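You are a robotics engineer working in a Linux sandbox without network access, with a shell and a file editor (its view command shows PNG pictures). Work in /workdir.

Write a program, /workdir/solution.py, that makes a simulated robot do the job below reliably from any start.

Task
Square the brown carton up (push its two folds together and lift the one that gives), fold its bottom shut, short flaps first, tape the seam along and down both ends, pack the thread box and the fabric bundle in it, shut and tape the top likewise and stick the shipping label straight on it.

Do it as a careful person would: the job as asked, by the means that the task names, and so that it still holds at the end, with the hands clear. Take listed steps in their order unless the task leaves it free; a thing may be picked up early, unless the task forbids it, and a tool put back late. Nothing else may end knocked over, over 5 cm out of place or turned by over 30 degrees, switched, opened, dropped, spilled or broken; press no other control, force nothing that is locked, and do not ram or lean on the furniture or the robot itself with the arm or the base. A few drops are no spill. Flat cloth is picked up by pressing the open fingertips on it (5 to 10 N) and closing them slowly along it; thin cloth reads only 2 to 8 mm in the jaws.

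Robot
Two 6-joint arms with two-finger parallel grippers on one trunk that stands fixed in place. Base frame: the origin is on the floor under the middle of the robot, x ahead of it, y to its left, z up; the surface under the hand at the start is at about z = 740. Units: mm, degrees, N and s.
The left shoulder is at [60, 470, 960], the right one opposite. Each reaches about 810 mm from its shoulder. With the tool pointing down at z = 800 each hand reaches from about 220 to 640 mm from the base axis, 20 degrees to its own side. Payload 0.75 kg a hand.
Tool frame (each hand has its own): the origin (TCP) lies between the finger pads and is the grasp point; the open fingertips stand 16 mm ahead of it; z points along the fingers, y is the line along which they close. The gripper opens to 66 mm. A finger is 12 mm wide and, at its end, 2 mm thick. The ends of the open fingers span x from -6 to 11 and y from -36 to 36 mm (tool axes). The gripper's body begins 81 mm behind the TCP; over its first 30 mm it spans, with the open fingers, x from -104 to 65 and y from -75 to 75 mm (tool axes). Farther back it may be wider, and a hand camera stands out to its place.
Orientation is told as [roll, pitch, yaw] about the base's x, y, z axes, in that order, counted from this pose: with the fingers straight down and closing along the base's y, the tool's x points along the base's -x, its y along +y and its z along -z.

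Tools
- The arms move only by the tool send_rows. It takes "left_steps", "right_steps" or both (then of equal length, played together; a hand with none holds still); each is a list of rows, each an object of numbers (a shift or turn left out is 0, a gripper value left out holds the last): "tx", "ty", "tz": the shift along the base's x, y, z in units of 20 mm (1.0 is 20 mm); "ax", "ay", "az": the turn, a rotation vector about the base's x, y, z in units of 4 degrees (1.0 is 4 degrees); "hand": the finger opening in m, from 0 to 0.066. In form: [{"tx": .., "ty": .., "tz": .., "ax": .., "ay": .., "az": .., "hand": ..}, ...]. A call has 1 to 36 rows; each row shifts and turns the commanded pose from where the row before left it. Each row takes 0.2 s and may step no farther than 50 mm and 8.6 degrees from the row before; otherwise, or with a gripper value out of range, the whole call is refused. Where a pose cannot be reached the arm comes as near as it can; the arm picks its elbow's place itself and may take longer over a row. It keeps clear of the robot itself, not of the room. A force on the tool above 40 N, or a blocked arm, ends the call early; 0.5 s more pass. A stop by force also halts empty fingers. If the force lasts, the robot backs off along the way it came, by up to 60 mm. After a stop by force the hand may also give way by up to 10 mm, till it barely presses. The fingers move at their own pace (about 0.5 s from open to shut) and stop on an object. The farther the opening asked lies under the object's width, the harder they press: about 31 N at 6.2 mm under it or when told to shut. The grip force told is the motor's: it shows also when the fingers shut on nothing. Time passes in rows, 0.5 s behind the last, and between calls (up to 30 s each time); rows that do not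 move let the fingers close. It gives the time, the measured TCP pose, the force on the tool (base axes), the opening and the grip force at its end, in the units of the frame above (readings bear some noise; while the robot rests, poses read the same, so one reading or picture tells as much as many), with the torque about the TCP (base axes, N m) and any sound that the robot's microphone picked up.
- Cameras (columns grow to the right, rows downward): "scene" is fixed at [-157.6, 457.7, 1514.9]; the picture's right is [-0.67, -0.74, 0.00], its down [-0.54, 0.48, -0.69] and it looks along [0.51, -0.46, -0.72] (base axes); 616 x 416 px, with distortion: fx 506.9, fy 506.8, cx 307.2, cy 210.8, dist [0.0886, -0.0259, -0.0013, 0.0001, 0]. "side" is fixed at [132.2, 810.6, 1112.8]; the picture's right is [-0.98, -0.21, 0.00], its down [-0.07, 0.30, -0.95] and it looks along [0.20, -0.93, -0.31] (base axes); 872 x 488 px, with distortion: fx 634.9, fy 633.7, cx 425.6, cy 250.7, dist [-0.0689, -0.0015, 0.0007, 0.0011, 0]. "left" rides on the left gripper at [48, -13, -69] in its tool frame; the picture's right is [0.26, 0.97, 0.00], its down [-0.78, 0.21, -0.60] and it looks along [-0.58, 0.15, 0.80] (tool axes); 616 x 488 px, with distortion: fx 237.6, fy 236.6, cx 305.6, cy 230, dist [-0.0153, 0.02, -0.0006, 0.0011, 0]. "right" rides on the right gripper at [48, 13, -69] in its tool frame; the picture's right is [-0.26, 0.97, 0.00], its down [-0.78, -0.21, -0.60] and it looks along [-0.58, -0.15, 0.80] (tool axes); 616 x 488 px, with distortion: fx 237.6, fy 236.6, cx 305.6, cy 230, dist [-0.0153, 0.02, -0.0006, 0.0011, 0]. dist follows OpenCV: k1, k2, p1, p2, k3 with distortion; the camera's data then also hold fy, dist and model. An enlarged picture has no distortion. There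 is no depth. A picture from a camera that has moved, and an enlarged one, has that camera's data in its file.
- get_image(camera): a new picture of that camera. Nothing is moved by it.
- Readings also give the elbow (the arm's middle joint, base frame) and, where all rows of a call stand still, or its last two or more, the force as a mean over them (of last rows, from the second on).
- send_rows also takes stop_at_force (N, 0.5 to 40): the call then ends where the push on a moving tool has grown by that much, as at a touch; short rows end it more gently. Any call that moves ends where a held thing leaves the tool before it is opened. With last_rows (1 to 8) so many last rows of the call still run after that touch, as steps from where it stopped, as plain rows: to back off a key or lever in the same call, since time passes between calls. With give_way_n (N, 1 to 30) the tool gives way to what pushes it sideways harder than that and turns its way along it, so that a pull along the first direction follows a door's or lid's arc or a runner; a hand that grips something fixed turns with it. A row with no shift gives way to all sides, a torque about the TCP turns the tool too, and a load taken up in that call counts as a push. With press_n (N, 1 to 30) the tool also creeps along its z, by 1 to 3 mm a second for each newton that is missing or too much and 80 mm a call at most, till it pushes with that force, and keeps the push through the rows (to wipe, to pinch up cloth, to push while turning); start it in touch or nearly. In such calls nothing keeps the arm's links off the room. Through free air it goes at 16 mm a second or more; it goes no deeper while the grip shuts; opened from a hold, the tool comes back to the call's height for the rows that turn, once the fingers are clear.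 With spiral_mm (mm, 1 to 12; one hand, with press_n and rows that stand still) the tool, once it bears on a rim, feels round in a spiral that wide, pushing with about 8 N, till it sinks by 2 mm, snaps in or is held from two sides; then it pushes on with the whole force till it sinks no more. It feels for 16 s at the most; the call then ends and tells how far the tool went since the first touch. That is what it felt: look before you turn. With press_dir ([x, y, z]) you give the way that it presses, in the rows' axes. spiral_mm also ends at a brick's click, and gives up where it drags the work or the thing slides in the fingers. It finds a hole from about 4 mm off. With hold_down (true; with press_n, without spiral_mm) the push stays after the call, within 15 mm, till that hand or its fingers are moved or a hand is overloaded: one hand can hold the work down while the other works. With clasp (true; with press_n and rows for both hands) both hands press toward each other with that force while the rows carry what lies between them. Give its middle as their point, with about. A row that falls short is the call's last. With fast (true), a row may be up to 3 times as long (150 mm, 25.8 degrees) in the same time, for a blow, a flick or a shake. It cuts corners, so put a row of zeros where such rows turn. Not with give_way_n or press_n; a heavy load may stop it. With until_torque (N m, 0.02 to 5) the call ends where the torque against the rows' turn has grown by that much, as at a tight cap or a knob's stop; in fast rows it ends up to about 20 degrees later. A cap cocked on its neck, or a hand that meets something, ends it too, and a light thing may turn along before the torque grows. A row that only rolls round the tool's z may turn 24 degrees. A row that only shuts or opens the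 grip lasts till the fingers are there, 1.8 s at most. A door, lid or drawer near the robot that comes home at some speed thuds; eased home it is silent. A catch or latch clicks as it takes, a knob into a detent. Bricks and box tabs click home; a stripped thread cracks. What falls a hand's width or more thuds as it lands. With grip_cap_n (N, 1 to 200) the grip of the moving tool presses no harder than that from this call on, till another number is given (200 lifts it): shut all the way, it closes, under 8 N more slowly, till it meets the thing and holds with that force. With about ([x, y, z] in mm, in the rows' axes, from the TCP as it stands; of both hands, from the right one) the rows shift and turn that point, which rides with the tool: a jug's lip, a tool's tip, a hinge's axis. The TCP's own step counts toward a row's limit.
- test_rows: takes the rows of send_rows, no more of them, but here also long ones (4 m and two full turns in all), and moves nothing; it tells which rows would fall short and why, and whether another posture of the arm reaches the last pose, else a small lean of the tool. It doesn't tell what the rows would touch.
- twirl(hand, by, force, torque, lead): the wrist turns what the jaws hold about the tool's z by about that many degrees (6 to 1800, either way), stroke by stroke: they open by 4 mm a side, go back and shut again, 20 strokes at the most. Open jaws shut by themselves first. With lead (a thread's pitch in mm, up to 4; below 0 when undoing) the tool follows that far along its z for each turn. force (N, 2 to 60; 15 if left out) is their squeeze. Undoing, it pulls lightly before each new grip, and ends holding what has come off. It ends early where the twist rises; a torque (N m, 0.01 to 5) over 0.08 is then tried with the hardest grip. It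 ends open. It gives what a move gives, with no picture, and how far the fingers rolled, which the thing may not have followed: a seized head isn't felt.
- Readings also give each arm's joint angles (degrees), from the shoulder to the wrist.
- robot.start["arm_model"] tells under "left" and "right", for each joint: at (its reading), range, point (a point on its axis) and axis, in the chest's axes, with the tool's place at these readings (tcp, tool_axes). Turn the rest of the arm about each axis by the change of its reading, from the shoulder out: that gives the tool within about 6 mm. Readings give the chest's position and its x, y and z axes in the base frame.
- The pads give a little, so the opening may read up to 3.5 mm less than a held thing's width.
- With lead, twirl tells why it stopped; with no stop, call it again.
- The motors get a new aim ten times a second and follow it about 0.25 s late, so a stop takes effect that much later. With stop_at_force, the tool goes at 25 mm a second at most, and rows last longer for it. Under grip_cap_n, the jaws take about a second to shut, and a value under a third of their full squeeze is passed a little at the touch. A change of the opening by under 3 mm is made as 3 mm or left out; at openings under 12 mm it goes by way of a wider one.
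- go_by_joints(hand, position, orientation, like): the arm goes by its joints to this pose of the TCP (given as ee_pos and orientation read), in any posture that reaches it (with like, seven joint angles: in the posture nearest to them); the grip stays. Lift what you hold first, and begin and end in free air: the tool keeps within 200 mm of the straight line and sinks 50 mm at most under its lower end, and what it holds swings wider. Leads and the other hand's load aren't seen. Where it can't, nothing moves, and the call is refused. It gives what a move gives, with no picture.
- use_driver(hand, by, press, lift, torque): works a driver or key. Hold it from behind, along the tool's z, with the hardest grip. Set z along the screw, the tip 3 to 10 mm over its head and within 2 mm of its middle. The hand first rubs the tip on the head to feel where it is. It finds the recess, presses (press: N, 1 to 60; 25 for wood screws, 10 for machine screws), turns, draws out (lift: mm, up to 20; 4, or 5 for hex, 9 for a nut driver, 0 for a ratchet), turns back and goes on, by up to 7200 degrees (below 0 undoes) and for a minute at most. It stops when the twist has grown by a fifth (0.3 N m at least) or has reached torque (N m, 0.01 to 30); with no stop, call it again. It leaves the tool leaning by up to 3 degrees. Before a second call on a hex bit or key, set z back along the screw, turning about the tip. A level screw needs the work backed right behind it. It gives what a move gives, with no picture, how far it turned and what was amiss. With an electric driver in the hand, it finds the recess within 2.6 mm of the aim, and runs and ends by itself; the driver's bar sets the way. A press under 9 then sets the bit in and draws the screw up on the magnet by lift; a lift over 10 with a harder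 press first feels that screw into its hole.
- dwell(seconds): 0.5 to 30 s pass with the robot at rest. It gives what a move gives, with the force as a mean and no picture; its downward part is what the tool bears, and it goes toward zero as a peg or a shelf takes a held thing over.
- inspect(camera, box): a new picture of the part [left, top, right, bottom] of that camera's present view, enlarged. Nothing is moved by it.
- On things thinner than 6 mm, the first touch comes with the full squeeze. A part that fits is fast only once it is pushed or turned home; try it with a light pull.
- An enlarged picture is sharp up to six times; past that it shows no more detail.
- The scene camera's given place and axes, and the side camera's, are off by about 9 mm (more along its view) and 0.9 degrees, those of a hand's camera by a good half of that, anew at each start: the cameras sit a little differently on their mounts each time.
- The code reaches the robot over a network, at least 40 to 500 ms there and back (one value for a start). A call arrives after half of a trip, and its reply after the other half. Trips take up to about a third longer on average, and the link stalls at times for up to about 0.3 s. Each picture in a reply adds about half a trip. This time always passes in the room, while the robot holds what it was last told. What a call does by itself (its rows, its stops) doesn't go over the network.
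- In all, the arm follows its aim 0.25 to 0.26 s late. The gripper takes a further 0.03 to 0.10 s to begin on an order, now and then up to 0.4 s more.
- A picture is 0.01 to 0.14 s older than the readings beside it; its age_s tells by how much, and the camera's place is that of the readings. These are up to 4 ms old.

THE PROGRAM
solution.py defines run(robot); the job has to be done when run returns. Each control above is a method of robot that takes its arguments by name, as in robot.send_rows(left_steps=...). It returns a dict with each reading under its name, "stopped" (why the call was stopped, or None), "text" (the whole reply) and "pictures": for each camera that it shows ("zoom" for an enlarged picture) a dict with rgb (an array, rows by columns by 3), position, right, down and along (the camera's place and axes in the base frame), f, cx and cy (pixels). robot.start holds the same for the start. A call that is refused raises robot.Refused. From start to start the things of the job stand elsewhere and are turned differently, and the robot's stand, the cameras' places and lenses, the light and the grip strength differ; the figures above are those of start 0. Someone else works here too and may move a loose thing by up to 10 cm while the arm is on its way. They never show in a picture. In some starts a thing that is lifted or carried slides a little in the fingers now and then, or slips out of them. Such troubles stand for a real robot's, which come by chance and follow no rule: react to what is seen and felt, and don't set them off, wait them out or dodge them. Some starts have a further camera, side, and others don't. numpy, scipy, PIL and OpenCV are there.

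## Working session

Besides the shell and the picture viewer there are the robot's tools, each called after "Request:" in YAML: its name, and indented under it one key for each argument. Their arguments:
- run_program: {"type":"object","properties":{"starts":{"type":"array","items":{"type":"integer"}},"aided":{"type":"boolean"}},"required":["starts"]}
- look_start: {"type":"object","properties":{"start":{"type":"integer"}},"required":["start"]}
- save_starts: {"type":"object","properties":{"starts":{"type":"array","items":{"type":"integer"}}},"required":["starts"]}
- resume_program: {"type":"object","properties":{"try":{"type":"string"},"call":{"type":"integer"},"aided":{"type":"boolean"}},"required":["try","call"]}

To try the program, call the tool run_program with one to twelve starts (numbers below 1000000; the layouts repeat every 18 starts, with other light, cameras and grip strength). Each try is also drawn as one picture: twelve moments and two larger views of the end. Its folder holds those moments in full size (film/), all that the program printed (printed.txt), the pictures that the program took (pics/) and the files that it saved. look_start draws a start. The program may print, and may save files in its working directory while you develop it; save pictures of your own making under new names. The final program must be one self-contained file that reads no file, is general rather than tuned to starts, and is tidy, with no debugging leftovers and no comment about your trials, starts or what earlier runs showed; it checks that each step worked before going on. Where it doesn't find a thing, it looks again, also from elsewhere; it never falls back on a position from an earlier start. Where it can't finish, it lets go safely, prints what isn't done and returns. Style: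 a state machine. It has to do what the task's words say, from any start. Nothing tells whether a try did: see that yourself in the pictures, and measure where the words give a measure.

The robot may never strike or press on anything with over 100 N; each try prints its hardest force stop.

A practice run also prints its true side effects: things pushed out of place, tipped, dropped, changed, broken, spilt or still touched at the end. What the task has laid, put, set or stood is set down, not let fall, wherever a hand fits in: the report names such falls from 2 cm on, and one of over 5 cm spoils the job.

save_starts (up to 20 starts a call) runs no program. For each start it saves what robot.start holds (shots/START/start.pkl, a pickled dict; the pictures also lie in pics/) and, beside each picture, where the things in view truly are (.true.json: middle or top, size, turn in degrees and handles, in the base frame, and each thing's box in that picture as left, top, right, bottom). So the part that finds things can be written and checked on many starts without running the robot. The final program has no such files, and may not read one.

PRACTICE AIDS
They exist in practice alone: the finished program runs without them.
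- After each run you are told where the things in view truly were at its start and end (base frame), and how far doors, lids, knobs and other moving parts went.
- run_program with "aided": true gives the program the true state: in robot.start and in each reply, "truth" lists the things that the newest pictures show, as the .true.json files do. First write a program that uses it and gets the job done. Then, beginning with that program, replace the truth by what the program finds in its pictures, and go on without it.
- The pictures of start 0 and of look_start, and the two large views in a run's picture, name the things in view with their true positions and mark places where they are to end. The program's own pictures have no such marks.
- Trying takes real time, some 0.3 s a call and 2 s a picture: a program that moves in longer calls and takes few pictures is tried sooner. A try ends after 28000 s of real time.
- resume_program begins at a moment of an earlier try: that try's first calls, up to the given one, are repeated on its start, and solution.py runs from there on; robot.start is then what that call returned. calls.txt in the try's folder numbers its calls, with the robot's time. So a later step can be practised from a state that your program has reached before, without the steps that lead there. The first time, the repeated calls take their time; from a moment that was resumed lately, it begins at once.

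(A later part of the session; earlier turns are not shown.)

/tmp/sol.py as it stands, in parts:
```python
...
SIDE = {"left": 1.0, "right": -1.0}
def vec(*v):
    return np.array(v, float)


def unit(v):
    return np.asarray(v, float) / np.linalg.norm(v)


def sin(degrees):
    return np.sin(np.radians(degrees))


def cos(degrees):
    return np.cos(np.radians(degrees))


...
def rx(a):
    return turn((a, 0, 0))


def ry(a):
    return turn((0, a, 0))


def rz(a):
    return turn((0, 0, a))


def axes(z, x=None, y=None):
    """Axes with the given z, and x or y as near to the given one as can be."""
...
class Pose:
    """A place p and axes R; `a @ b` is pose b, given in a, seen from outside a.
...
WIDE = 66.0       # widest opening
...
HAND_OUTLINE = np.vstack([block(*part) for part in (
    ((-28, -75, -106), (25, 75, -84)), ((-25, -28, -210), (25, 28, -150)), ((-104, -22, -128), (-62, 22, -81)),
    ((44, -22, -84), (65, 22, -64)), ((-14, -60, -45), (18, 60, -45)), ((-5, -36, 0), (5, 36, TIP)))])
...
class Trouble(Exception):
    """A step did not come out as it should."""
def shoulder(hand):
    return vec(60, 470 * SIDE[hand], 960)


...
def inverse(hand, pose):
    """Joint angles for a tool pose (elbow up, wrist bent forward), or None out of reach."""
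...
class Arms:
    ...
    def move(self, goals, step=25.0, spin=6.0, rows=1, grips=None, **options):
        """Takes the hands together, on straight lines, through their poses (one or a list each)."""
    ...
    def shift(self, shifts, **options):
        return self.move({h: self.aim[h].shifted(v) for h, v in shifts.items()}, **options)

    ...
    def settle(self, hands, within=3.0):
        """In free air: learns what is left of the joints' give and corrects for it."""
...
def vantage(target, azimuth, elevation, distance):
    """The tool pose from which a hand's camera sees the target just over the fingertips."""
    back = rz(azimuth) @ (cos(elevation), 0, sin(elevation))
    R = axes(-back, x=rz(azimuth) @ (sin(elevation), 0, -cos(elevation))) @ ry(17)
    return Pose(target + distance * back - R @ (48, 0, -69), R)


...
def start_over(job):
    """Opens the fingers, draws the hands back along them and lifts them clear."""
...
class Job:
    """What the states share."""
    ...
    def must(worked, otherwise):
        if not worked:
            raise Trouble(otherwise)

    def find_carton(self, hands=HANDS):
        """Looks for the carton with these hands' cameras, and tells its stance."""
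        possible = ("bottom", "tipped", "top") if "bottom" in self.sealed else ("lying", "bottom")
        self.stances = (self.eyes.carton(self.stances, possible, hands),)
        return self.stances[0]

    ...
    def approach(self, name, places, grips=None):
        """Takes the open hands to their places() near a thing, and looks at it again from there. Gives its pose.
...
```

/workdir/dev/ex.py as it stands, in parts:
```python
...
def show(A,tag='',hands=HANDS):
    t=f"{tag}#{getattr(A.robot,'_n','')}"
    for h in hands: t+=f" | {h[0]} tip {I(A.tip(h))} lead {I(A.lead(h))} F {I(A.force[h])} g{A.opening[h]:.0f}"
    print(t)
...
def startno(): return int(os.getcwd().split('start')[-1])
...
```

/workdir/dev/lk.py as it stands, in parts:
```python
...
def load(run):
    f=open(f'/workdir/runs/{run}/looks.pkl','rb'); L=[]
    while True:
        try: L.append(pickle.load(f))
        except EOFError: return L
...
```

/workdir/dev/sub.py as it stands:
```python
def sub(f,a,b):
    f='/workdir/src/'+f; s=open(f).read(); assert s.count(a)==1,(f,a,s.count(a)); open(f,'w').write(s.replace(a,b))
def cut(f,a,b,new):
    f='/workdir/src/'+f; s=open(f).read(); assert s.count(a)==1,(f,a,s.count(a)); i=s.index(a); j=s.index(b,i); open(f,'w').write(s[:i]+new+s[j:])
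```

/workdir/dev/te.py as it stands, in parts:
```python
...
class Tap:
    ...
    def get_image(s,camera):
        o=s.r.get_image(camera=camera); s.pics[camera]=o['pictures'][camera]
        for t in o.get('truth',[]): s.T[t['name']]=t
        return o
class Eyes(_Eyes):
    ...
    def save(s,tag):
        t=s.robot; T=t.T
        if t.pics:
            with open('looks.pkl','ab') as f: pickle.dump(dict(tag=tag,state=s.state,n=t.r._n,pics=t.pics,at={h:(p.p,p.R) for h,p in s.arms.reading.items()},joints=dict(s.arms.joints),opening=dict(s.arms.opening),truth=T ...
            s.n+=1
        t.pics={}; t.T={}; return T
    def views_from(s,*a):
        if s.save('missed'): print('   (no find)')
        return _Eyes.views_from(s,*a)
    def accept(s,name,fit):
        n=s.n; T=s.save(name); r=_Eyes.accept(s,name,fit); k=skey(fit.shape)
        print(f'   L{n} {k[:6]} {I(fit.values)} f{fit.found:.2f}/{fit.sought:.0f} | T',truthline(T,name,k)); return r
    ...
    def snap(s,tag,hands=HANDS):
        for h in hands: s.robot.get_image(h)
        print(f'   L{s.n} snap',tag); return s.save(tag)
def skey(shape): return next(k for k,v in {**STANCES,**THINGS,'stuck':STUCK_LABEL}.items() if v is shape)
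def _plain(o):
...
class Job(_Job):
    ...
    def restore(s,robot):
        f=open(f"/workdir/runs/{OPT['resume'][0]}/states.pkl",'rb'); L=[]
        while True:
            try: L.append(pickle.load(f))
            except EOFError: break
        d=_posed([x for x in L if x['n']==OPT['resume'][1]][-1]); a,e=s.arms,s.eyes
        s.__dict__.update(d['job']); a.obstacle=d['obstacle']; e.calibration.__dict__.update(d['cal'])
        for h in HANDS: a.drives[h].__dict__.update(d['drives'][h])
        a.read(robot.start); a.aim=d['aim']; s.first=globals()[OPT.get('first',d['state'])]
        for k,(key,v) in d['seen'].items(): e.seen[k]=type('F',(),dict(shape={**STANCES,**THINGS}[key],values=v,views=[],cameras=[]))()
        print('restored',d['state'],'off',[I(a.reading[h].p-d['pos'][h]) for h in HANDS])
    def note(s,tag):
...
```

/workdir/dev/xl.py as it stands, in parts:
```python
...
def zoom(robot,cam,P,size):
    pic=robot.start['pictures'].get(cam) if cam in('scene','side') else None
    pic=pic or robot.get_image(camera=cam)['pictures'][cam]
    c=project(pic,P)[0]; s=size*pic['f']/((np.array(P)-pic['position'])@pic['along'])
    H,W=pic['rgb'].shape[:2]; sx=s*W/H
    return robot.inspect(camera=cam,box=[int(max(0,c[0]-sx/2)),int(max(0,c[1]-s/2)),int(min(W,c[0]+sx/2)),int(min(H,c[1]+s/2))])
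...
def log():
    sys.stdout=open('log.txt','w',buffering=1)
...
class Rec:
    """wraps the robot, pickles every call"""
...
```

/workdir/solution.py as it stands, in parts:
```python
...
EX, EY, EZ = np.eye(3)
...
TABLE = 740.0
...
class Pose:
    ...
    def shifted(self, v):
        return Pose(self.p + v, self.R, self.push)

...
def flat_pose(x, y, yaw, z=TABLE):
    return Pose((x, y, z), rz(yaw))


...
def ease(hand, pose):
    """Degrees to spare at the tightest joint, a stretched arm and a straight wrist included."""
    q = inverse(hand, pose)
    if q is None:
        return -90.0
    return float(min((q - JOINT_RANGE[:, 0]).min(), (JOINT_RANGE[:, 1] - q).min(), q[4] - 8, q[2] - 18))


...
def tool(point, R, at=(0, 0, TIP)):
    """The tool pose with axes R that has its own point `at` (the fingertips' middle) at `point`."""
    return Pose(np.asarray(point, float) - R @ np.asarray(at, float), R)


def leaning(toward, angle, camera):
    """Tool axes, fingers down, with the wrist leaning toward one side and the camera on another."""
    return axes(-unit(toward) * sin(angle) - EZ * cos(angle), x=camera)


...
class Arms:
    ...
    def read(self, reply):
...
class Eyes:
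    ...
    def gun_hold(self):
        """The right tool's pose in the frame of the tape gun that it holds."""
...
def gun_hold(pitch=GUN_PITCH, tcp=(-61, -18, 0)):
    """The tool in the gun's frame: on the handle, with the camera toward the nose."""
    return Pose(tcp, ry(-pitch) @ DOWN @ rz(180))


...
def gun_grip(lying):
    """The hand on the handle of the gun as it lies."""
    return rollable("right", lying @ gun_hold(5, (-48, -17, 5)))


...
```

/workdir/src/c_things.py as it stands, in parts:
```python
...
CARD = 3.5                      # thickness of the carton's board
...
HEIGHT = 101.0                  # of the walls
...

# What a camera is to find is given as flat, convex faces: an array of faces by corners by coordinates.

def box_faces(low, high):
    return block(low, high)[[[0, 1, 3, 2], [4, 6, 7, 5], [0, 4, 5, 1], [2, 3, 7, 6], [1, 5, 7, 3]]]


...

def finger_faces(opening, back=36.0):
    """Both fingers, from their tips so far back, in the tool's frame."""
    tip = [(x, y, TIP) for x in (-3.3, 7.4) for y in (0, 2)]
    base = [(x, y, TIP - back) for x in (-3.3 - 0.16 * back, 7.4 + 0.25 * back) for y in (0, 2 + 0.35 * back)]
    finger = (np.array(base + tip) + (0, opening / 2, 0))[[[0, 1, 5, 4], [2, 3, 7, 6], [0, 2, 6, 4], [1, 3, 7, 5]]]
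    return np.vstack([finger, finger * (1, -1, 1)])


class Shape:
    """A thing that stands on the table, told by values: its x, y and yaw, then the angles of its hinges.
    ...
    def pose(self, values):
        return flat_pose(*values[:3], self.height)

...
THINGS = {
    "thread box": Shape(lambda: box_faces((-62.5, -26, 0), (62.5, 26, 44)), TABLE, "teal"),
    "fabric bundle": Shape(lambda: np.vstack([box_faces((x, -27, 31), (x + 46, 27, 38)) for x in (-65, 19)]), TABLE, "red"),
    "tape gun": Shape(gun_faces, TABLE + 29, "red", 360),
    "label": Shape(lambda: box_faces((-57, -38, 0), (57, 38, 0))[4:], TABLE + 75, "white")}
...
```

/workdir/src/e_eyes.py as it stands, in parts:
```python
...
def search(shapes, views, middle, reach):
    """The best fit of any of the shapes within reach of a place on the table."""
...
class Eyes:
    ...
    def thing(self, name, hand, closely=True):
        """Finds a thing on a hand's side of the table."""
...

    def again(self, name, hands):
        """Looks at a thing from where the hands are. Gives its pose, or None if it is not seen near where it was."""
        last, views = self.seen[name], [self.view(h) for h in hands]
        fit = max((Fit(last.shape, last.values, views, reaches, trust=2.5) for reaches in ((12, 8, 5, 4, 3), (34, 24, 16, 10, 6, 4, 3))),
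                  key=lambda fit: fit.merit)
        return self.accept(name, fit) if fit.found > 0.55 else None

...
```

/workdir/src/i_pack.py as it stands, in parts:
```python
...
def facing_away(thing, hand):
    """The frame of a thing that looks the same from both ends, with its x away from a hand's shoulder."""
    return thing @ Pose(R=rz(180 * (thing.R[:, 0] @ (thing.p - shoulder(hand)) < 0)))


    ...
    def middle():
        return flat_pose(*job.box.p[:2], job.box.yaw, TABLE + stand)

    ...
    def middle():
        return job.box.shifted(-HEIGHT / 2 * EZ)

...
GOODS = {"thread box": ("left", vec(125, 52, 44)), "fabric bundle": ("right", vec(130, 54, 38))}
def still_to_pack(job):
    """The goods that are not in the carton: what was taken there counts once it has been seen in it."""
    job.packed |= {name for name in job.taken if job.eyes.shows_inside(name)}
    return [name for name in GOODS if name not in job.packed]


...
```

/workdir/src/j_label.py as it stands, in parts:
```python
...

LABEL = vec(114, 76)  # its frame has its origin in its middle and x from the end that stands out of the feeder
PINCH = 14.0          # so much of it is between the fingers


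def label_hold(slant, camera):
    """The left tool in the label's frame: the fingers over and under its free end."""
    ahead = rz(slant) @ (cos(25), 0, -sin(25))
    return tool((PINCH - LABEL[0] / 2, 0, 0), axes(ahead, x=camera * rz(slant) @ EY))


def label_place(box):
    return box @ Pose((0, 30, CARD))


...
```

```bash
cd /workdir && cat > /tmp/h.py <<'E'
exec(open('/workdir/solution.py').read())
import glob,json
def truth(s):
    T={}
    for f in glob.glob(f'/workdir/shots/{s}/pics/*.true.json'):
        d=json.load(open(f)); 
        for t in (d if isinstance(d,list) else d.get('things',d.get('truth',[]))): T[t['name']]=t
    return T
for s in range(18):
    T=truth(s); print(s,*[(n[:6],[round(v) for v in T[n]['centre'][:2]],round(T[n]['yaw'])) for n in('red tape gun','fabric bundle','thread box') if n in T])
for x in (600,630,650,670,700,735,750):
    print('bundle',x,[[round(ease('right',(flat_pose(x,-490,0)@tool((-off,0,17),leaning(-EX,l,-EX))).shifted(h*EZ))) for h in(0,80)] for l,off in((12,0),(40,30))])
for x in (550,600,630,660,700):
    g=gun_grip(flat_pose(x,-310,0,TABLE+29))
    print('gun',x,[round(ease('right',g.shifted(h*EZ))) for h in(0,65,150,230,270)],[round(ease('right',(flat_pose(x,-310,0,TABLE+29)@gun_hold(25,(-48,-17,5))).shifted(h*EZ))) for h in(0,65,150,230,270)])
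E
python3 /tmp/h.py; cat src/i_pack.py | sed -n 84,150p
```

```text
0 ('red ta', [374, -366], 10) ('fabric', [465, -490], 2) ('thread', [261, 295], -78)
1 ('fabric', [552, -442], -10) ('thread', [454, 324], 162)
2 ('fabric', [489, -447], 2) ('thread', [337, 265], -45)
3 ('red ta', [473, -332], -14) ('fabric', [650, -484], 5) ('thread', [416, 289], -97)
4 ('red ta', [452, -366], 9) ('fabric', [572, -504], 0) ('thread', [401, 275], -87)
5 ('red ta', [453, -343], 15) ('fabric', [568, -511], -1) ('thread', [403, 295], -28)
6 ('fabric', [538, -492], 11) ('thread', [564, 232], -7)
7 ('fabric', [520, -457], -173) ('thread', [398, 299], -66)
8 ('red ta', [474, -366], 10) ('fabric', [565, -490], 2) ('thread', [351, 240], 161)
9 ('red ta', [374, -366], 10) ('fabric', [465, -490], 2) ('thread', [341, 289], -83)
10 ('red ta', [474, -366], 10) ('fabric', [565, -490], 2) ('thread', [379, 229], 172)
11 ('red ta', [374, -366], 10) ('fabric', [465, -490], 2) ('thread', [363, 278], -160)
12 ('fabric', [584, -406], -94) ('thread', [359, 307], -58)
13 ('fabric', [491, -500], -10) ('thread', [456, 277], -112)
14 ('red ta', [470, -341], 11) ('fabric', [493, -507], 6) ('thread', [523, 310], -128)
15 ('fabric', [543, -447], 0) ('thread', [324, 261], -130)
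16 ('red ta', [424, -366], 10) ('fabric', [534, -509], 7) ('thread', [334, 281], -111)
17 ('fabric', [565, -490], 2) ('thread', [356, 289], 165)
bundle 600 [[27, 35], [1, -4]]
bundle 630 [[22, 29], [-3, -1]]
bundle 650 [[18, 24], [-6, 2]]
bundle 670 [[13, 19], [-6, 4]]
bundle 700 [[3, 6], [-1, 8]]
bundle 735 [[-90, -90], [4, 14]]
bundle 750 [[-90, -90], [7, 16]]
gun 550 [15, 15, 14, 14, 14] [9, 18, 26, 21, 20]
gun 600 [13, 13, 12, 12, 12] [14, 23, 21, 18, 17]
gun 630 [12, 11, 11, 11, 10] [18, 23, 19, 16, 15]
gun 660 [11, 10, 10, 2, -90] [22, 20, 17, 14, 13]
gun 700 [5, 8, -90, -90, -90] [18, 16, 14, 12, 11]
    """Takes the tipped carton by its long flaps and stands it on its taped bottom."""
    job.stances = ("tipped", "top")
    stand_up(job, side_flap_holds(HALF[1], 12, 20, 17), HEIGHT / 2 + CARD, HALF[0] + CARD, flat_pose(402, -30, -4))
    return look_at_carton


GOODS = {"thread box": ("left", vec(125, 52, 44)), "fabric bundle": ("right", vec(130, 54, 38))}


def still_to_pack(job):
    """The goods that are not in the carton: what was taken there counts once it has been seen in it."""
    job.packed |= {name for name in job.taken if job.eyes.shows_inside(name)}
    return [name for name in GOODS if name not in job.packed]


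def pack(job):
    """Lays the next of the goods into the carton, lengthwise against the wall across from the hand."""
    arms = job.arms
    name = still_to_pack(job)[0]
    hand, size = GOODS[name]
    side = SIDE[hand]
    hold = tool((0, 0, size[2] - 21), leaning(-EX, 12, -EX))

    def grip(height):
        return {hand: (facing_away(job.eyes.pose(name), hand) @ hold).shifted(height * EZ)}

    def inside(across, height, tilt):
        """The thing's underside so far across, and its lower edge so high over the floor."""
        lift = CARD - HEIGHT + height + size[1] / 2 * sin(tilt)
        return job.box @ Pose((-3, -side * across, lift), rx(-side * tilt)) @ hold

    job.eyes.thing(name, hand)
    job.approach(name, lambda: grip(70))
    job.must(arms.move(grip(0), step=8), "met something at the " + name)
    arms.grip({hand: 0}, rows=5)
    job.note("gripped")
    job.must(arms.opening[hand] > 35, "missed the " + name)
    job.taken[name] = grip(0)[hand]
    arms.carry(hand, 1.0)
    job.must(arms.shift({hand: 80 * EZ}, step=14), "could not lift the " + name)
    job.find_carton([other for other in HANDS if other != hand])
    arms.travel({hand: inside(0, 195, 10)}, margin=55)
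    job.note("carried")
    job.must(arms.opening[hand] > 35, "lost the " + name)
    job.must(arms.move({hand: [inside(5, 95, 12), inside(42, 55, 20)]}, step=12), "could not get into the carton")
    job.must(arms.move({hand: inside(44, 8, 20)}, step=8), "could not lay the " + name + " down")
    job.note("in")
    arms.carry(hand, 0)
    arms.grip({hand: size[1] + 10})
    job.note("let go")
    arms.move({hand: [inside(32, 50, 20), inside(5, 110, 12), inside(0, 170, 10)]}, step=12)
    return look_at_carton


def put_back(job):
    """Sets goods that a hand still has down where they were taken."""
    arms = job.arms
    for name, grip in job.taken.items():
        hand, size = GOODS[name]
        if name not in job.packed and 35 < arms.opening[hand] < size[1] + 4:
            arms.shift({hand: max(TABLE + 210 - arms.at[hand].p[2], 20) * EZ}, step=14)
            arms.travel({hand: grip.shifted(70 * EZ)}, margin=55)
            arms.move({hand: grip.shifted(2 * EZ)}, step=8)
    return start_over
```

```bash
cd /workdir && cp -r src src_090 && cat dev/sub.py && sed -n 56,120p src/j_label.py && cat dev/ex.py | head -60 && grep -n "label" src/c_things.py src/e_eyes.py src/z_run.py src/f_open.py
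```

```text
def sub(f,a,b):
    f='/workdir/src/'+f; s=open(f).read(); assert s.count(a)==1,(f,a,s.count(a)); open(f,'w').write(s.replace(a,b))
def cut(f,a,b,new):
    f='/workdir/src/'+f; s=open(f).read(); assert s.count(a)==1,(f,a,s.count(a)); i=s.index(a); j=s.index(b,i); open(f,'w').write(s[:i]+new+s[j:])
    job.note("pinched")
    job.must(arms.move({"left": [grip(hold, -50, 6), grip(hold, -100, 31)]}, step=7), "could not draw the label off")
    job.note("drawn")
    return lift_label


def lift_label(job):
    """Lifts the label, which hangs from the fingers, higher than the carton."""
    arms = job.arms
    arms.shift({"left": max(job.box.p[2] + 120 - arms.tip("left")[2], 15) * EZ})
    arms.settle(["left"])
    return carry_label


def carry_label(job):
    """Brings the label over its place."""
    job.find_carton(["right"])
    job.must(job.arms.move({"left": lowering(job.box, job.label_hold, 42).shifted(30 * EZ)}), "could not carry the label")
    job.arms.settle(["left"])
    job.note("label over")
    return lay_label


def label_finger(label, x, y=0.0, height=0.0, push=0.0):
    """The right hand's shut fingers on the label."""
    return (label @ tool((x, y, height), leaning(-EY, 28, -EY))).pushing(-push * EZ)


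def lay_label(job):
    """Lays the label down from its far end, and holds it there while the left fingers leave it."""
    arms, place = job.arms, label_place(job.box)
    way = [lowering(job.box, job.label_hold, angle) for angle in (42, 34, 26, 18, 11, 5)]
    job.must(arms.move({"left": way}, step=7), "could not lay the label down")
    job.note("label laid")
    arms.travel({"right": label_finger(place, 40, 0, 30)}, grips={"right": 0})
    dabs = [(40, 0, 0), (40, 0, 0, 7), (40, 0, 14), (5, 0, 16), (5, 0, 0), (5, 0, 0, 7)]
    job.must(arms.move({"right": [label_finger(place, *spot) for spot in dabs]}, step=8), "could not press the label")
    job.note("pressed")
    arms.move({"left": way[-1].shifted(7 * EZ)}, rows=4, grips={"left": 14})
    job.note("opened")
    arms.shift({"left": place.R @ (-35, 0, 3)}, step=5)
    job.note("out")
    arms.shift({"left": place.R @ (-40, 70, 70)})
    arms.move({"right": label_finger(place, 5, 0, 60)}, step=12)
    return look_at_carton


def wipe_label(job):
    """Strokes the label down from its middle to its ends and corners, while the left hand holds the carton."""
    arms = job.arms
    label = job.label @ Pose(R=rz(180 * (job.label.R[:, 0] @ job.box.R[:, 0] < 0)))
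    holding = job.box @ tool((-90, 50, CARD), leaning(rz(30) @ EY, 50, -rz(30) @ EY))
    arms.travel({"left": holding.shifted(30 * EZ), "right": label_finger(label, 10, 0, 30)}, grips=dict.fromkeys(HANDS, 0))
    job.must(arms.move({"left": [holding, holding.pushing(-17 * EZ)]}, step=8), "could not hold the carton")
    strokes = []
    for x, y in ((-50, 0), (54, 0), (-50, 27), (-50, -27), (54, -27), (54, 27)):
        strokes += [label_finger(label, *spot) for spot in ((0, y / 3, 14), (0, y / 3, 0, 6), (x / 4, y, 0, 6), (x, y, 0, 6), (x, y, 14))]
    job.must(arms.move({"right": strokes}, step=14), "could not wipe the label on")
    job.note("wiped")
    arms.move({"left": holding.shifted((-30, 70, 70)), "right": arms.aim["right"].shifted((0, -80, 70))})
    job.wiped = True
    return look_at_carton
"""experiment helpers on top of src/"""
import sys,glob,os,pickle,time
sys.path.insert(0,'/workdir/dev')
for f in sorted(glob.glob('/workdir/src/*.py')): exec(compile(open(f).read(),f,'exec'))
import xl
from xl import Rec,log,zoom,brief
np.set_printoptions(precision=1,suppress=True,linewidth=170)
def I(v): return ' '.join(str(int(round(x))) for x in np.ravel(v))
def show(A,tag='',hands=HANDS):
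    t=f"{tag}#{getattr(A.robot,'_n','')}"
    for h in hands: t+=f" | {h[0]} tip {I(A.tip(h))} lead {I(A.lead(h))} F {I(A.force[h])} g{A.opening[h]:.0f}"
    print(t)
def truth(A,tag='',cams=('side',),extra=()):
    T={}
    for c in cams:
        for t in A.robot.get_image(camera=c).get('truth',[]): T[t['name']]=t
    brief({'truth':list(T.values())},'   T '+tag)
    for n,t in T.items():
        if any(e in n for e in extra): print('     ',{k:v for k,v in t.items() if k not in('box','shut_open','moves')})
    return T
def startno(): return int(os.getcwd().split('start')[-1])
def wall(T):
    for n in('left wall','right wall'):
        if 'brown carton '+n in T: return T['brown carton '+n]['now']
    return 180-T['brown carton back wall']['now']
def lean(h,t,x): return axes((0,-SIDE[h]*sin(t),-cos(t)),x=x)
def tube(T):
    """carton pose from truth: x along long side (left wall +), y front->back, z to the top flaps; skew"""
    g=lambda n: vec(*T['brown carton'+n]['centre']) if 'brown carton'+n in T else None
    f,b,l,r=g(''),g(' back wall'),g(' left wall'),g(' right wall')
    c=(f+b)/2 if f is not None and b is not None else (l+r)/2
    y=unit(b-f) if f is not None and b is not None else None
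    x=unit(l-r) if l is not None and r is not None else unit(l-c) if l is not None else unit(c-r)
    z=unit(np.cross(x,y)); return Pose(c,axes(z,x=x))
def tb(A,tag,cams=('scene','side')):
    T={}
    for c in cams:
        for t in A.robot.get_image(camera=c).get('truth',[]): T[t['name']]=t
    s=' '.join(''.join(w[0] for w in n.replace('back','k').split()[2:])+f"={t['now']:.0f}" for n,t in sorted(T.items()) if n.startswith('brown carton') and 'now' in t and (abs(t['now'])>1.5))
    try: B=tube(T); print('   T',tag,'c',I(B.p),'x',I(100*B.R[:,0]),'z',I(100*B.R[:,2]),s); T['B']=B
    except Exception as e: print('   T',tag,s,'nopose')
    return T
def gunpose(A,T,tag=''):
    """gun pose from truth (centre, handle point) and the closing axis; returns it and the tool's pose in it"""
    t=T.get('red tape gun')
    if t is None: print('     no gun'); return None,None
    c=vec(*t['centre']); d=c-vec(*t['handles'][0]); y=-A.at['right'].R[:,1]
    z=unit(np.cross(d,y)); R=axes(z,x=d)@rz(-heading((88,17))); G=Pose(c,R); H=G.inv()@A.at['right']
    print('     gun',tag,'roller',I(G(ROLLER)),'x',I(100*R[:,0]),'z',I(100*R[:,2]),'tilt',t['tilt'],'tcp in gun',I(H.p),'alpha',I(heading((-H.R[2,2],H.R[0,2]))),'twist',I(np.degrees(np.arcsin(H.R[0,1]))))
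    return G,H
exec(compile(open('/workdir/dev/te.py').read(),'te.py','exec'))
src/c_things.py:116:    "label": Shape(lambda: box_faces((-57, -38, 0), (57, 38, 0))[4:], TABLE + 75, "white")}
src/c_things.py:117:STUCK_LABEL = Shape(THINGS["label"].own, TABLE + 2 * CARD + HEIGHT, "white")
src/e_eyes.py:135:    def stuck_label(self):
src/e_eyes.py:136:        """The label's pose on the carton as it was last found, or None if it is not seen on it."""
src/e_eyes.py:139:        label = max((Fit(STUCK_LABEL, np.r_[box((x, y, 0))[:2], box.yaw], views) for x in (-25, 0, 25) for y in (0, 30)),
src/e_eyes.py:141:        pose = STUCK_LABEL.pose(label.values)
src/e_eyes.py:142:        return pose if label.found > 0.6 and (np.abs(box.inv()(pose.p))[:2] < HALF).all() else None
src/z_run.py:31:                 pack: put_back, carry_label: lift_label, start_over: look_at_carton}
src/z_run.py:44:        self.opening_place = self.gun_home = self.roller = self.label_hold = self.label = self.lost = None
src/z_run.py:75:                 "the label is not stuck on": self.label and self.wiped,
src/z_run.py:76:                 "the label is not straight": not self.label or abs(wrap(self.label.yaw - self.box.yaw, 180)) < 10}
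src/f_open.py:18:    if not job.opening_place:  # the hands beside the carton have to stay short of the label's feeder and of the roll of tape
src/f_open.py:19:        label, gun = job.eyes.thing("label", "left", closely=False), job.eyes.thing("tape gun", "right", closely=False)
src/f_open.py:20:        job.opening_place = flat_pose(np.clip(min(label.p[0] - 112, gun(HUB)[0] - 100), 372, 430), 22, 0)
```

```bash
cd /workdir && cat > /tmp/p.py <<'E'
import sys; sys.path.insert(0,'/workdir/dev')
from sub import *
sub('c_things.py','''def finger_faces(opening''','''def label_faces():
    return box_faces((*-LABEL / 2, 0), (*LABEL / 2, 0))[4:]


def label_slope(tilt):
    """The frame of a label that stands on one end and leans by this angle, seen from the table under its middle."""
    return Pose(LABEL[0] / 2 * sin(tilt) * EZ, ry(-tilt))


def finger_faces(opening''')
sub('c_things.py','''"label": Shape(lambda: box_faces((-57, -38, 0), (57, 38, 0))[4:], TABLE + 75, "white")}
STUCK_LABEL = Shape(THINGS["label"].own, TABLE + 2 * CARD + HEIGHT, "white")''','''"label": Shape(label_faces, TABLE + 75, "white")}
FALLEN_LABEL = Shape(lambda tilt: label_slope(tilt)(label_faces()), TABLE, "white", 360, [(25,), (43,)], [8])
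STUCK_LABEL = Shape(label_faces, TABLE + 2 * CARD + HEIGHT, "white")''')
sub('c_things.py','''

# What a camera is to find''','''
LABEL = vec(114, 76)  # its frame has its origin in its middle and x from the end that stands out of the feeder


# What a camera is to find''')
sub('j_label.py','''LABEL = vec(114, 76)  # its frame has its origin in its middle and x from the end that stands out of the feeder
PINCH = 14.0          # so much of it is between the fingers
''','''PINCH = 14.0  # so much of the label is between the fingers
''')
sub('e_eyes.py','''    def again(self, name, hands):''','''    def label_fallen(self):
        """Finds a label that has slipped, from two sides. Tells whether it has come off its feeder and leans on that."""
        target = self.pose("label").p * (1, 1, 0) + (-30, 0, TABLE + 50)
        azimuths = [a for a in range(140, 211, 10) if ease("left", vantage(target, a, 50, 300)) > 10] or [160]
        views = [self.views_from(["left"], target, azimuth, 50, 300)[0] for azimuth in (azimuths[0], azimuths[-1])]
        fit = search([THINGS["label"], FALLEN_LABEL], views, target, 150)
        if fit.found < 0.55:
            raise Trouble("the label is not to be seen")
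        self.accept("label", fit)
        return fit.shape is FALLEN_LABEL

    def again(self, name, hands):''')
# goods
cut('i_pack.py','def pack(job):','    job.taken[name] = grip(0)[hand]','''def goods_hold(name, lean=12.0, back=0.0):
    """The tool in the frame of one of the goods: across it, with the wrist leaning toward its near end."""
    return tool((-back, 0, GOODS[name][1][2] - 21), leaning(-EX, lean, -EX))


def goods_grip(job, name, hold, height=0.0):
    return (facing_away(job.eyes.pose(name), GOODS[name][0]) @ hold).shifted(height * EZ)


def grasp_goods(job, name, hold):
    hand = GOODS[name][0]
    job.approach(name, lambda: {hand: goods_grip(job, name, hold, 70)})
    job.must(job.arms.move({hand: goods_grip(job, name, hold)}, step=8), "met something at the " + name)
    job.arms.grip({hand: 0}, rows=5)
    job.note("gripped")
    job.must(job.arms.opening[hand] > 35, "missed the " + name)


def draw_nearer(job):
    """Drags the next of the goods, which lies too far off to be lifted upright, toward the shoulder."""
    arms, name = job.arms, still_to_pack(job)[0]
    hand = GOODS[name][0]
    grasp_goods(job, name, goods_hold(name, 28, 30))
    job.must(arms.shift({hand: 80 * unit((shoulder(hand) - arms.aim[hand].p) * (1, 1, 0)) + 4 * EZ}, step=8),
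             "could not drag the " + name)
    arms.grip({hand: WIDE})
    arms.shift({hand: 80 * EZ})
    return pack


def pack(job):
    """Lays the next of the goods into the carton, lengthwise against the wall across from the hand."""
    arms, name = job.arms, still_to_pack(job)[0]
    (hand, size), hold = GOODS[name], goods_hold(name)
    side = SIDE[hand]

    def inside(across, height, tilt):
        """The thing's underside so far across, and its lower edge so high over the floor."""
        lift = CARD - HEIGHT + height + size[1] / 2 * sin(tilt)
        return job.box @ Pose((-3, -side * across, lift), rx(-side * tilt)) @ hold

    if np.linalg.norm((job.eyes.thing(name, hand).p - shoulder(hand))[:2]) > 615:
        return draw_nearer
    grasp_goods(job, name, hold)
''')
sub('i_pack.py','job.taken[name] = grip(0)[hand]','job.taken[name] = goods_grip(job, name, hold)')
sub('j_label.py','''def lift_label(job):''','''SIDE_HOLD = tool((0, LABEL[1] / 2 - PINCH - 2, 0), axes(rz(-105) @ (cos(10), 0, -sin(10)), x=-EX))


def take_fallen_label(job):
    """Pinches a label that leans on its feeder at the middle of its left edge, and lifts it off."""
    arms = job.arms

    def grip(out=0.0, off=0.0, up=0.0):
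        label = job.eyes.pose("label") @ label_slope(job.eyes.seen["label"].values[3])
        return {"left": (label @ SIDE_HOLD.shifted((0, out, off))).shifted(up * EZ)}

    job.approach("label", lambda: grip(50, 25, 45), {"left": 26})
    job.must(arms.move(grip(34), step=10), "met something beside the label")
    arms.settle(["left"])
    job.note("pregrasp")
    job.must(arms.move(grip(), step=6), "met something at the label")
    arms.grip({"left": 0})
    job.note("pinched")
    job.label_hold = SIDE_HOLD
    job.must(arms.move(grip(0, 35, 15), step=7), "could not lift the label")
    return lift_label


def lift_label(job):''')
E
python3 /tmp/p.py && sed -i "s/{\*\*STANCES,\*\*THINGS,'stuck':STUCK_LABEL}/{**STANCES,**THINGS,'stuck':STUCK_LABEL,'fallen':FALLEN_LABEL}/; s/shape={\*\*STANCES,\*\*THINGS}\[key\]/shape={**STANCES,**THINGS,'fallen':FALLEN_LABEL}[key]/" dev/te.py
cat > /tmp/h.py <<'E'
exec(open('/workdir/dev/ex.py').read())
for x in (680,700,735,750): print(x,[round(ease('right',(flat_pose(x,-490,0)@goods_hold('fabric bundle',28,30)).shifted((-b,0,h)))) for b,h in((0,70),(0,0),(80,4),(80,84))])
box=flat_pose(430,-44,-14,TABLE+CARD+HEIGHT)
for cam in (-1,1):
  for sl in (-90,-105,-120):
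    H=tool((0, LABEL[1] / 2 - PINCH - 2, 0), axes(rz(sl) @ (cos(10), 0, -sin(10)), x=cam*EX))
    out=[]
    for x,y,yaw in((485,275,0),(485,263,34),(605,284,-24),(677,245,30),(690,297,-3),(647,343,-4)):
        L=flat_pose(x,y,yaw)@Pose((-71,0,0))@label_slope(43)
        ps=[(L@H.shifted((0,o,f))).shifted(u*EZ) for o,f,u in((50,25,45),(34,0,0),(0,0,0),(0,35,150))]
        out.append((round(min(ease('left',p) for p in ps)),round(min(p(HAND_OUTLINE)[:,2].min() for p in ps)-TABLE)))
    P=label_place(box)@H
    print(cam,sl,out,'lay',round(ease('left',P)),round(P(HAND_OUTLINE)[:,2].min()-TABLE),inverse('left',P),inverse('left',ps[2]))
for t in((485,275),(485,263),(605,284),(690,297),(647,343)):
    target=vec(t[0]-30,t[1],790); print(t,[a for a in range(140, 211, 10) if ease("left", vantage(target, a, 50, 300)) > 10])
E
python3 /tmp/h.py
```

```text
680 [25, 16, 5, 17]
700 [28, 19, 7, 19]
735 [23, 16, 13, 23]
750 [19, 12, 15, 25]
-1 -90 [(18, -19), (18, -19), (-13, -19), (13, -19), (-7, -19), (-1, -19)] lay 15 52 [ 30.7  54.8  76.7  93.4  70.9 -40.5] [-12.6  68.9  64.5  78.   92.  -87.6]
-1 -105 [(23, -1), (28, -1), (-90, -1), (15, -1), (-18, -1), (-3, -1)] lay 5 50 [ 29.8  65.1  54.   81.6  84.5 -26. ] [-10.7  70.4  51.9  65.1  95.7 -77.5]
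-1 -120 [(26, 10), (34, 10), (-90, 10), (15, 10), (-90, 10), (-9, 10)] lay -90 49 None [ -7.8  75.1  34.5  53.9 103.4 -66.9]
1 -90 [(18, -36), (18, -36), (-13, -36), (13, -36), (-7, -36), (-1, -36)] lay 15 52 [ 30.7  54.8  76.7  93.4  70.9 139.5] [-12.6  68.9  64.5  78.   92.   92.4]
1 -105 [(23, -13), (28, -13), (-90, -13), (15, -13), (-18, -13), (-3, -13)] lay 5 50 [ 29.8  65.1  54.   81.6  84.5 154. ] [-10.7  70.4  51.9  65.1  95.7 102.5]
1 -120 [(26, 10), (34, 10), (-90, 10), (15, 10), (-90, 10), (-9, 10)] lay -90 49 None [ -7.8  75.1  34.5  53.9 103.4 113.1]
(485, 275) [140, 150, 160, 170, 180, 190, 200, 210]
(485, 263) [140, 150, 160, 170, 180, 190, 200, 210]
(605, 284) [140, 150, 160, 170, 180, 190, 200, 210]
(690, 297) [140, 150, 160, 170, 180, 190, 200, 210]
(647, 343) [140, 150, 160, 170, 180, 190, 200, 210]
```

```bash
cd /workdir && cat > /tmp/h.py <<'E'
exec(open('/workdir/dev/ex.py').read())
box=flat_pose(430,-44,-14,TABLE+CARD+HEIGHT)
res=[]
for cam in (-1,1):
 for sl in (-60,-75,-90,-105):
  for oop in (15,25,35):
   for roll in (0,15,30):
    for px in (0,15):
        out=[]
        for x,y,yaw in((485,275,0),(485,263,34),(605,284,-24),(677,245,30),(690,297,-3),(647,343,-4)):
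            H=tool((px, LABEL[1] / 2 - PINCH - 2, 0), ry(-roll)@axes(rz(sl) @ (cos(oop), 0, -sin(oop)), x=cam*EX))
            L=flat_pose(x,y,yaw)@Pose((-71,0,0))@label_slope(43)
            ps=[(L@H.shifted((0,o,f))).shifted(u*EZ) for o,f,u in((50,25,45),(34,0,0),(0,0,0),(0,35,150))]
            out.append(round(min(ease('left',p) for p in ps))); cl=round(min(p(HAND_OUTLINE)[:,2].min() for p in ps)-TABLE)
        P=label_place(box)@tool((px,22,14), axes(rz(sl) @ (cos(15), 0, -sin(15)), x=cam*EX))
        res.append((min(min(out),cl-5,round(ease('left',P))),cam,sl,oop,roll,px,out,cl,round(ease('left',P))))
for r in sorted(res,reverse=True)[:22]: print(r)
print([r for r in sorted(res,reverse=True) if r[3]==15][:5])
print([r for r in sorted(res,reverse=True) if r[3]==25][:5])
E
python3 /tmp/h.py
```

```text
(7, -1, -105, 25, 15, 0, [32, 10, 7, 19, 9, 14], 12, 9)
(5, -1, -105, 35, 30, 15, [16, 5, 14, 7, 16, 20], 15, 5)
(5, -1, -105, 25, 15, 15, [34, 13, 6, 19, 9, 14], 22, 5)
(4, -1, -90, 25, 0, 15, [29, 8, 4, 22, 7, 12], 13, 17)
(3, 1, -105, 25, 0, 0, [33, 17, 3, 23, 6, 11], 9, 9)
(3, -1, -90, 35, 15, 15, [26, 3, 12, 8, 14, 18], 9, 17)
(3, -1, -105, 25, 0, 0, [33, 17, 3, 23, 6, 11], 12, 9)
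(2, 1, -105, 25, 0, 15, [34, 17, 2, 24, 5, 11], 19, 5)
(2, -1, -105, 25, 0, 15, [34, 17, 2, 24, 5, 11], 22, 5)
(0, -1, -105, 35, 30, 0, [13, 6, 14, 5, 16, 20], 5, 9)
(-1, 1, -105, 35, 0, 15, [40, -1, 12, 15, 13, 19], 25, 5)
(-1, 1, -105, 35, 0, 0, [39, -1, 13, 14, 14, 19], 15, 9)
(-1, -1, -105, 35, 0, 15, [40, -1, 12, 15, 13, 19], 25, 5)
(-1, -1, -105, 35, 0, 0, [39, -1, 13, 14, 14, 19], 15, 9)
(-1, -1, -105, 15, 30, 15, [28, 9, -1, 21, 2, 8], 9, 5)
(-2, -1, -90, 25, 0, 0, [28, 3, 4, 21, 8, 12], 3, 19)
(-3, -1, -75, 35, 0, 15, [29, 10, 13, -3, 15, 18], 9, 24)
(-3, -1, -105, 25, 30, 15, [23, -3, 8, 17, 10, 15], 13, 5)
(-3, -1, -105, 25, 30, 0, [20, -2, 8, 18, 11, 14], 2, 9)
(-4, -1, -90, 35, 0, 0, [34, -4, 13, 9, 15, 19], 14, 19)
(-4, -1, -105, 15, 15, 0, [27, 24, -4, 20, 0, 6], 5, 9)
(-5, 1, -90, 35, 0, 15, [35, -5, 13, 8, 15, 19], 6, 17)
[(-1, -1, -105, 15, 30, 15, [28, 9, -1, 21, 2, 8], 9, 5), (-4, -1, -105, 15, 15, 0, [27, 24, -4, 20, 0, 6], 5, 9), (-5, -1, -105, 15, 15, 15, [28, 25, -5, 20, -1, 5], 15, 5), (-6, -1, -105, 15, 30, 0, [26, 8, 0, 20, 3, 8], -1, 9), (-7, -1, -90, 15, 0, 15, [23, 22, -7, 17, -2, 3], -2, 17)]
[(7, -1, -105, 25, 15, 0, [32, 10, 7, 19, 9, 14], 12, 9), (5, -1, -105, 25, 15, 15, [34, 13, 6, 19, 9, 14], 22, 5), (4, -1, -90, 25, 0, 15, [29, 8, 4, 22, 7, 12], 13, 17), (3, 1, -105, 25, 0, 0, [33, 17, 3, 23, 6, 11], 9, 9), (3, -1, -105, 25, 0, 0, [33, 17, 3, 23, 6, 11], 12, 9)]
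```

```bash
cd /workdir && cat > /tmp/p.py <<'E'
import sys; sys.path.insert(0,'/workdir/dev')
from sub import *
sub('j_label.py','SIDE_HOLD = tool((0, LABEL[1] / 2 - PINCH - 2, 0), axes(rz(-105) @ (cos(10), 0, -sin(10)), x=-EX))','SIDE_HOLD = tool((6, LABEL[1] / 2 - PINCH - 2, 0), axes(rz(-100) @ (cos(25), 0, -sin(25)), x=-EX))')
E
python3 /tmp/p.py; cp solution.py /tmp/sol_090.py; cat > solution.py <<'E'
exec(open('/workdir/dev/ex.py').read())
def lab(job,tag,pic=True):
    T={}
    for c in ('scene','right'):
        for t in job.robot.get_image(camera=c).get('truth',[]): T[t['name']]=t
    t=T.get('shipping label'); print('   T',tag,t and {k:v for k,v in t.items() if k not in('box','name')})
    if pic and t: zoom(job.robot,'scene',t['centre'],260)
def run(robot):
    log(); robot=Rec(robot); job=Job(robot); arms=job.arms
    d={0:22,1:32,2:42,3:55,5:68,6:82}[startno()]
    try:
        job.find_carton()
        job.eyes.thing('label','left')
        slant={0:0,1:10,2:0,3:20,5:-20,6:10}[startno()]; hold=label_hold(slant,1)
        def grip(along=0.0, up=0.0):
            label = facing_away(job.eyes.pose("label"), "left")
            return (label @ hold).shifted(label.R @ (along, 0, up))
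        job.approach("label", lambda: {"left": grip(-45, 70)}, {"left": 36})
        arms.move({"left": grip(-35, 5)}, step=12); arms.settle(["left"]); arms.move({"left": grip()}, step=6); arms.grip({"left": 0})
        arms.move({"left": grip(-d,d/8)},step=7); show(arms,'drawn')
        arms.grip({'left':6},rows=2); arms.move({'left':grip(-d-40,d/8+8)},step=7)
        start_over(job); lab(job,'dropped')
        fallen=job.eyes.label_fallen(); print('fallen',fallen)
        if fallen:
            take_fallen_label(job); show(arms,'lifted'); lab(job,'lifted')
            arms.shift({'left':120*EZ})
            P=flat_pose(440,60,-14,900)@tool((6,22,0), axes(rz(-100) @ (cos(15), 0, -sin(15)), x=-EX))
            arms.move({'left':P}); arms.settle(['left']); show(arms,'level'); lab(job,'level'); job.eyes.snap('level')
            job.eyes.views_from(['right'],vec(440,60,900),170,15,260); job.eyes.save('side')
    except Exception: print(traceback.format_exc()[-700:]); lab(job,'end')
E
```

```text
(no output)
```

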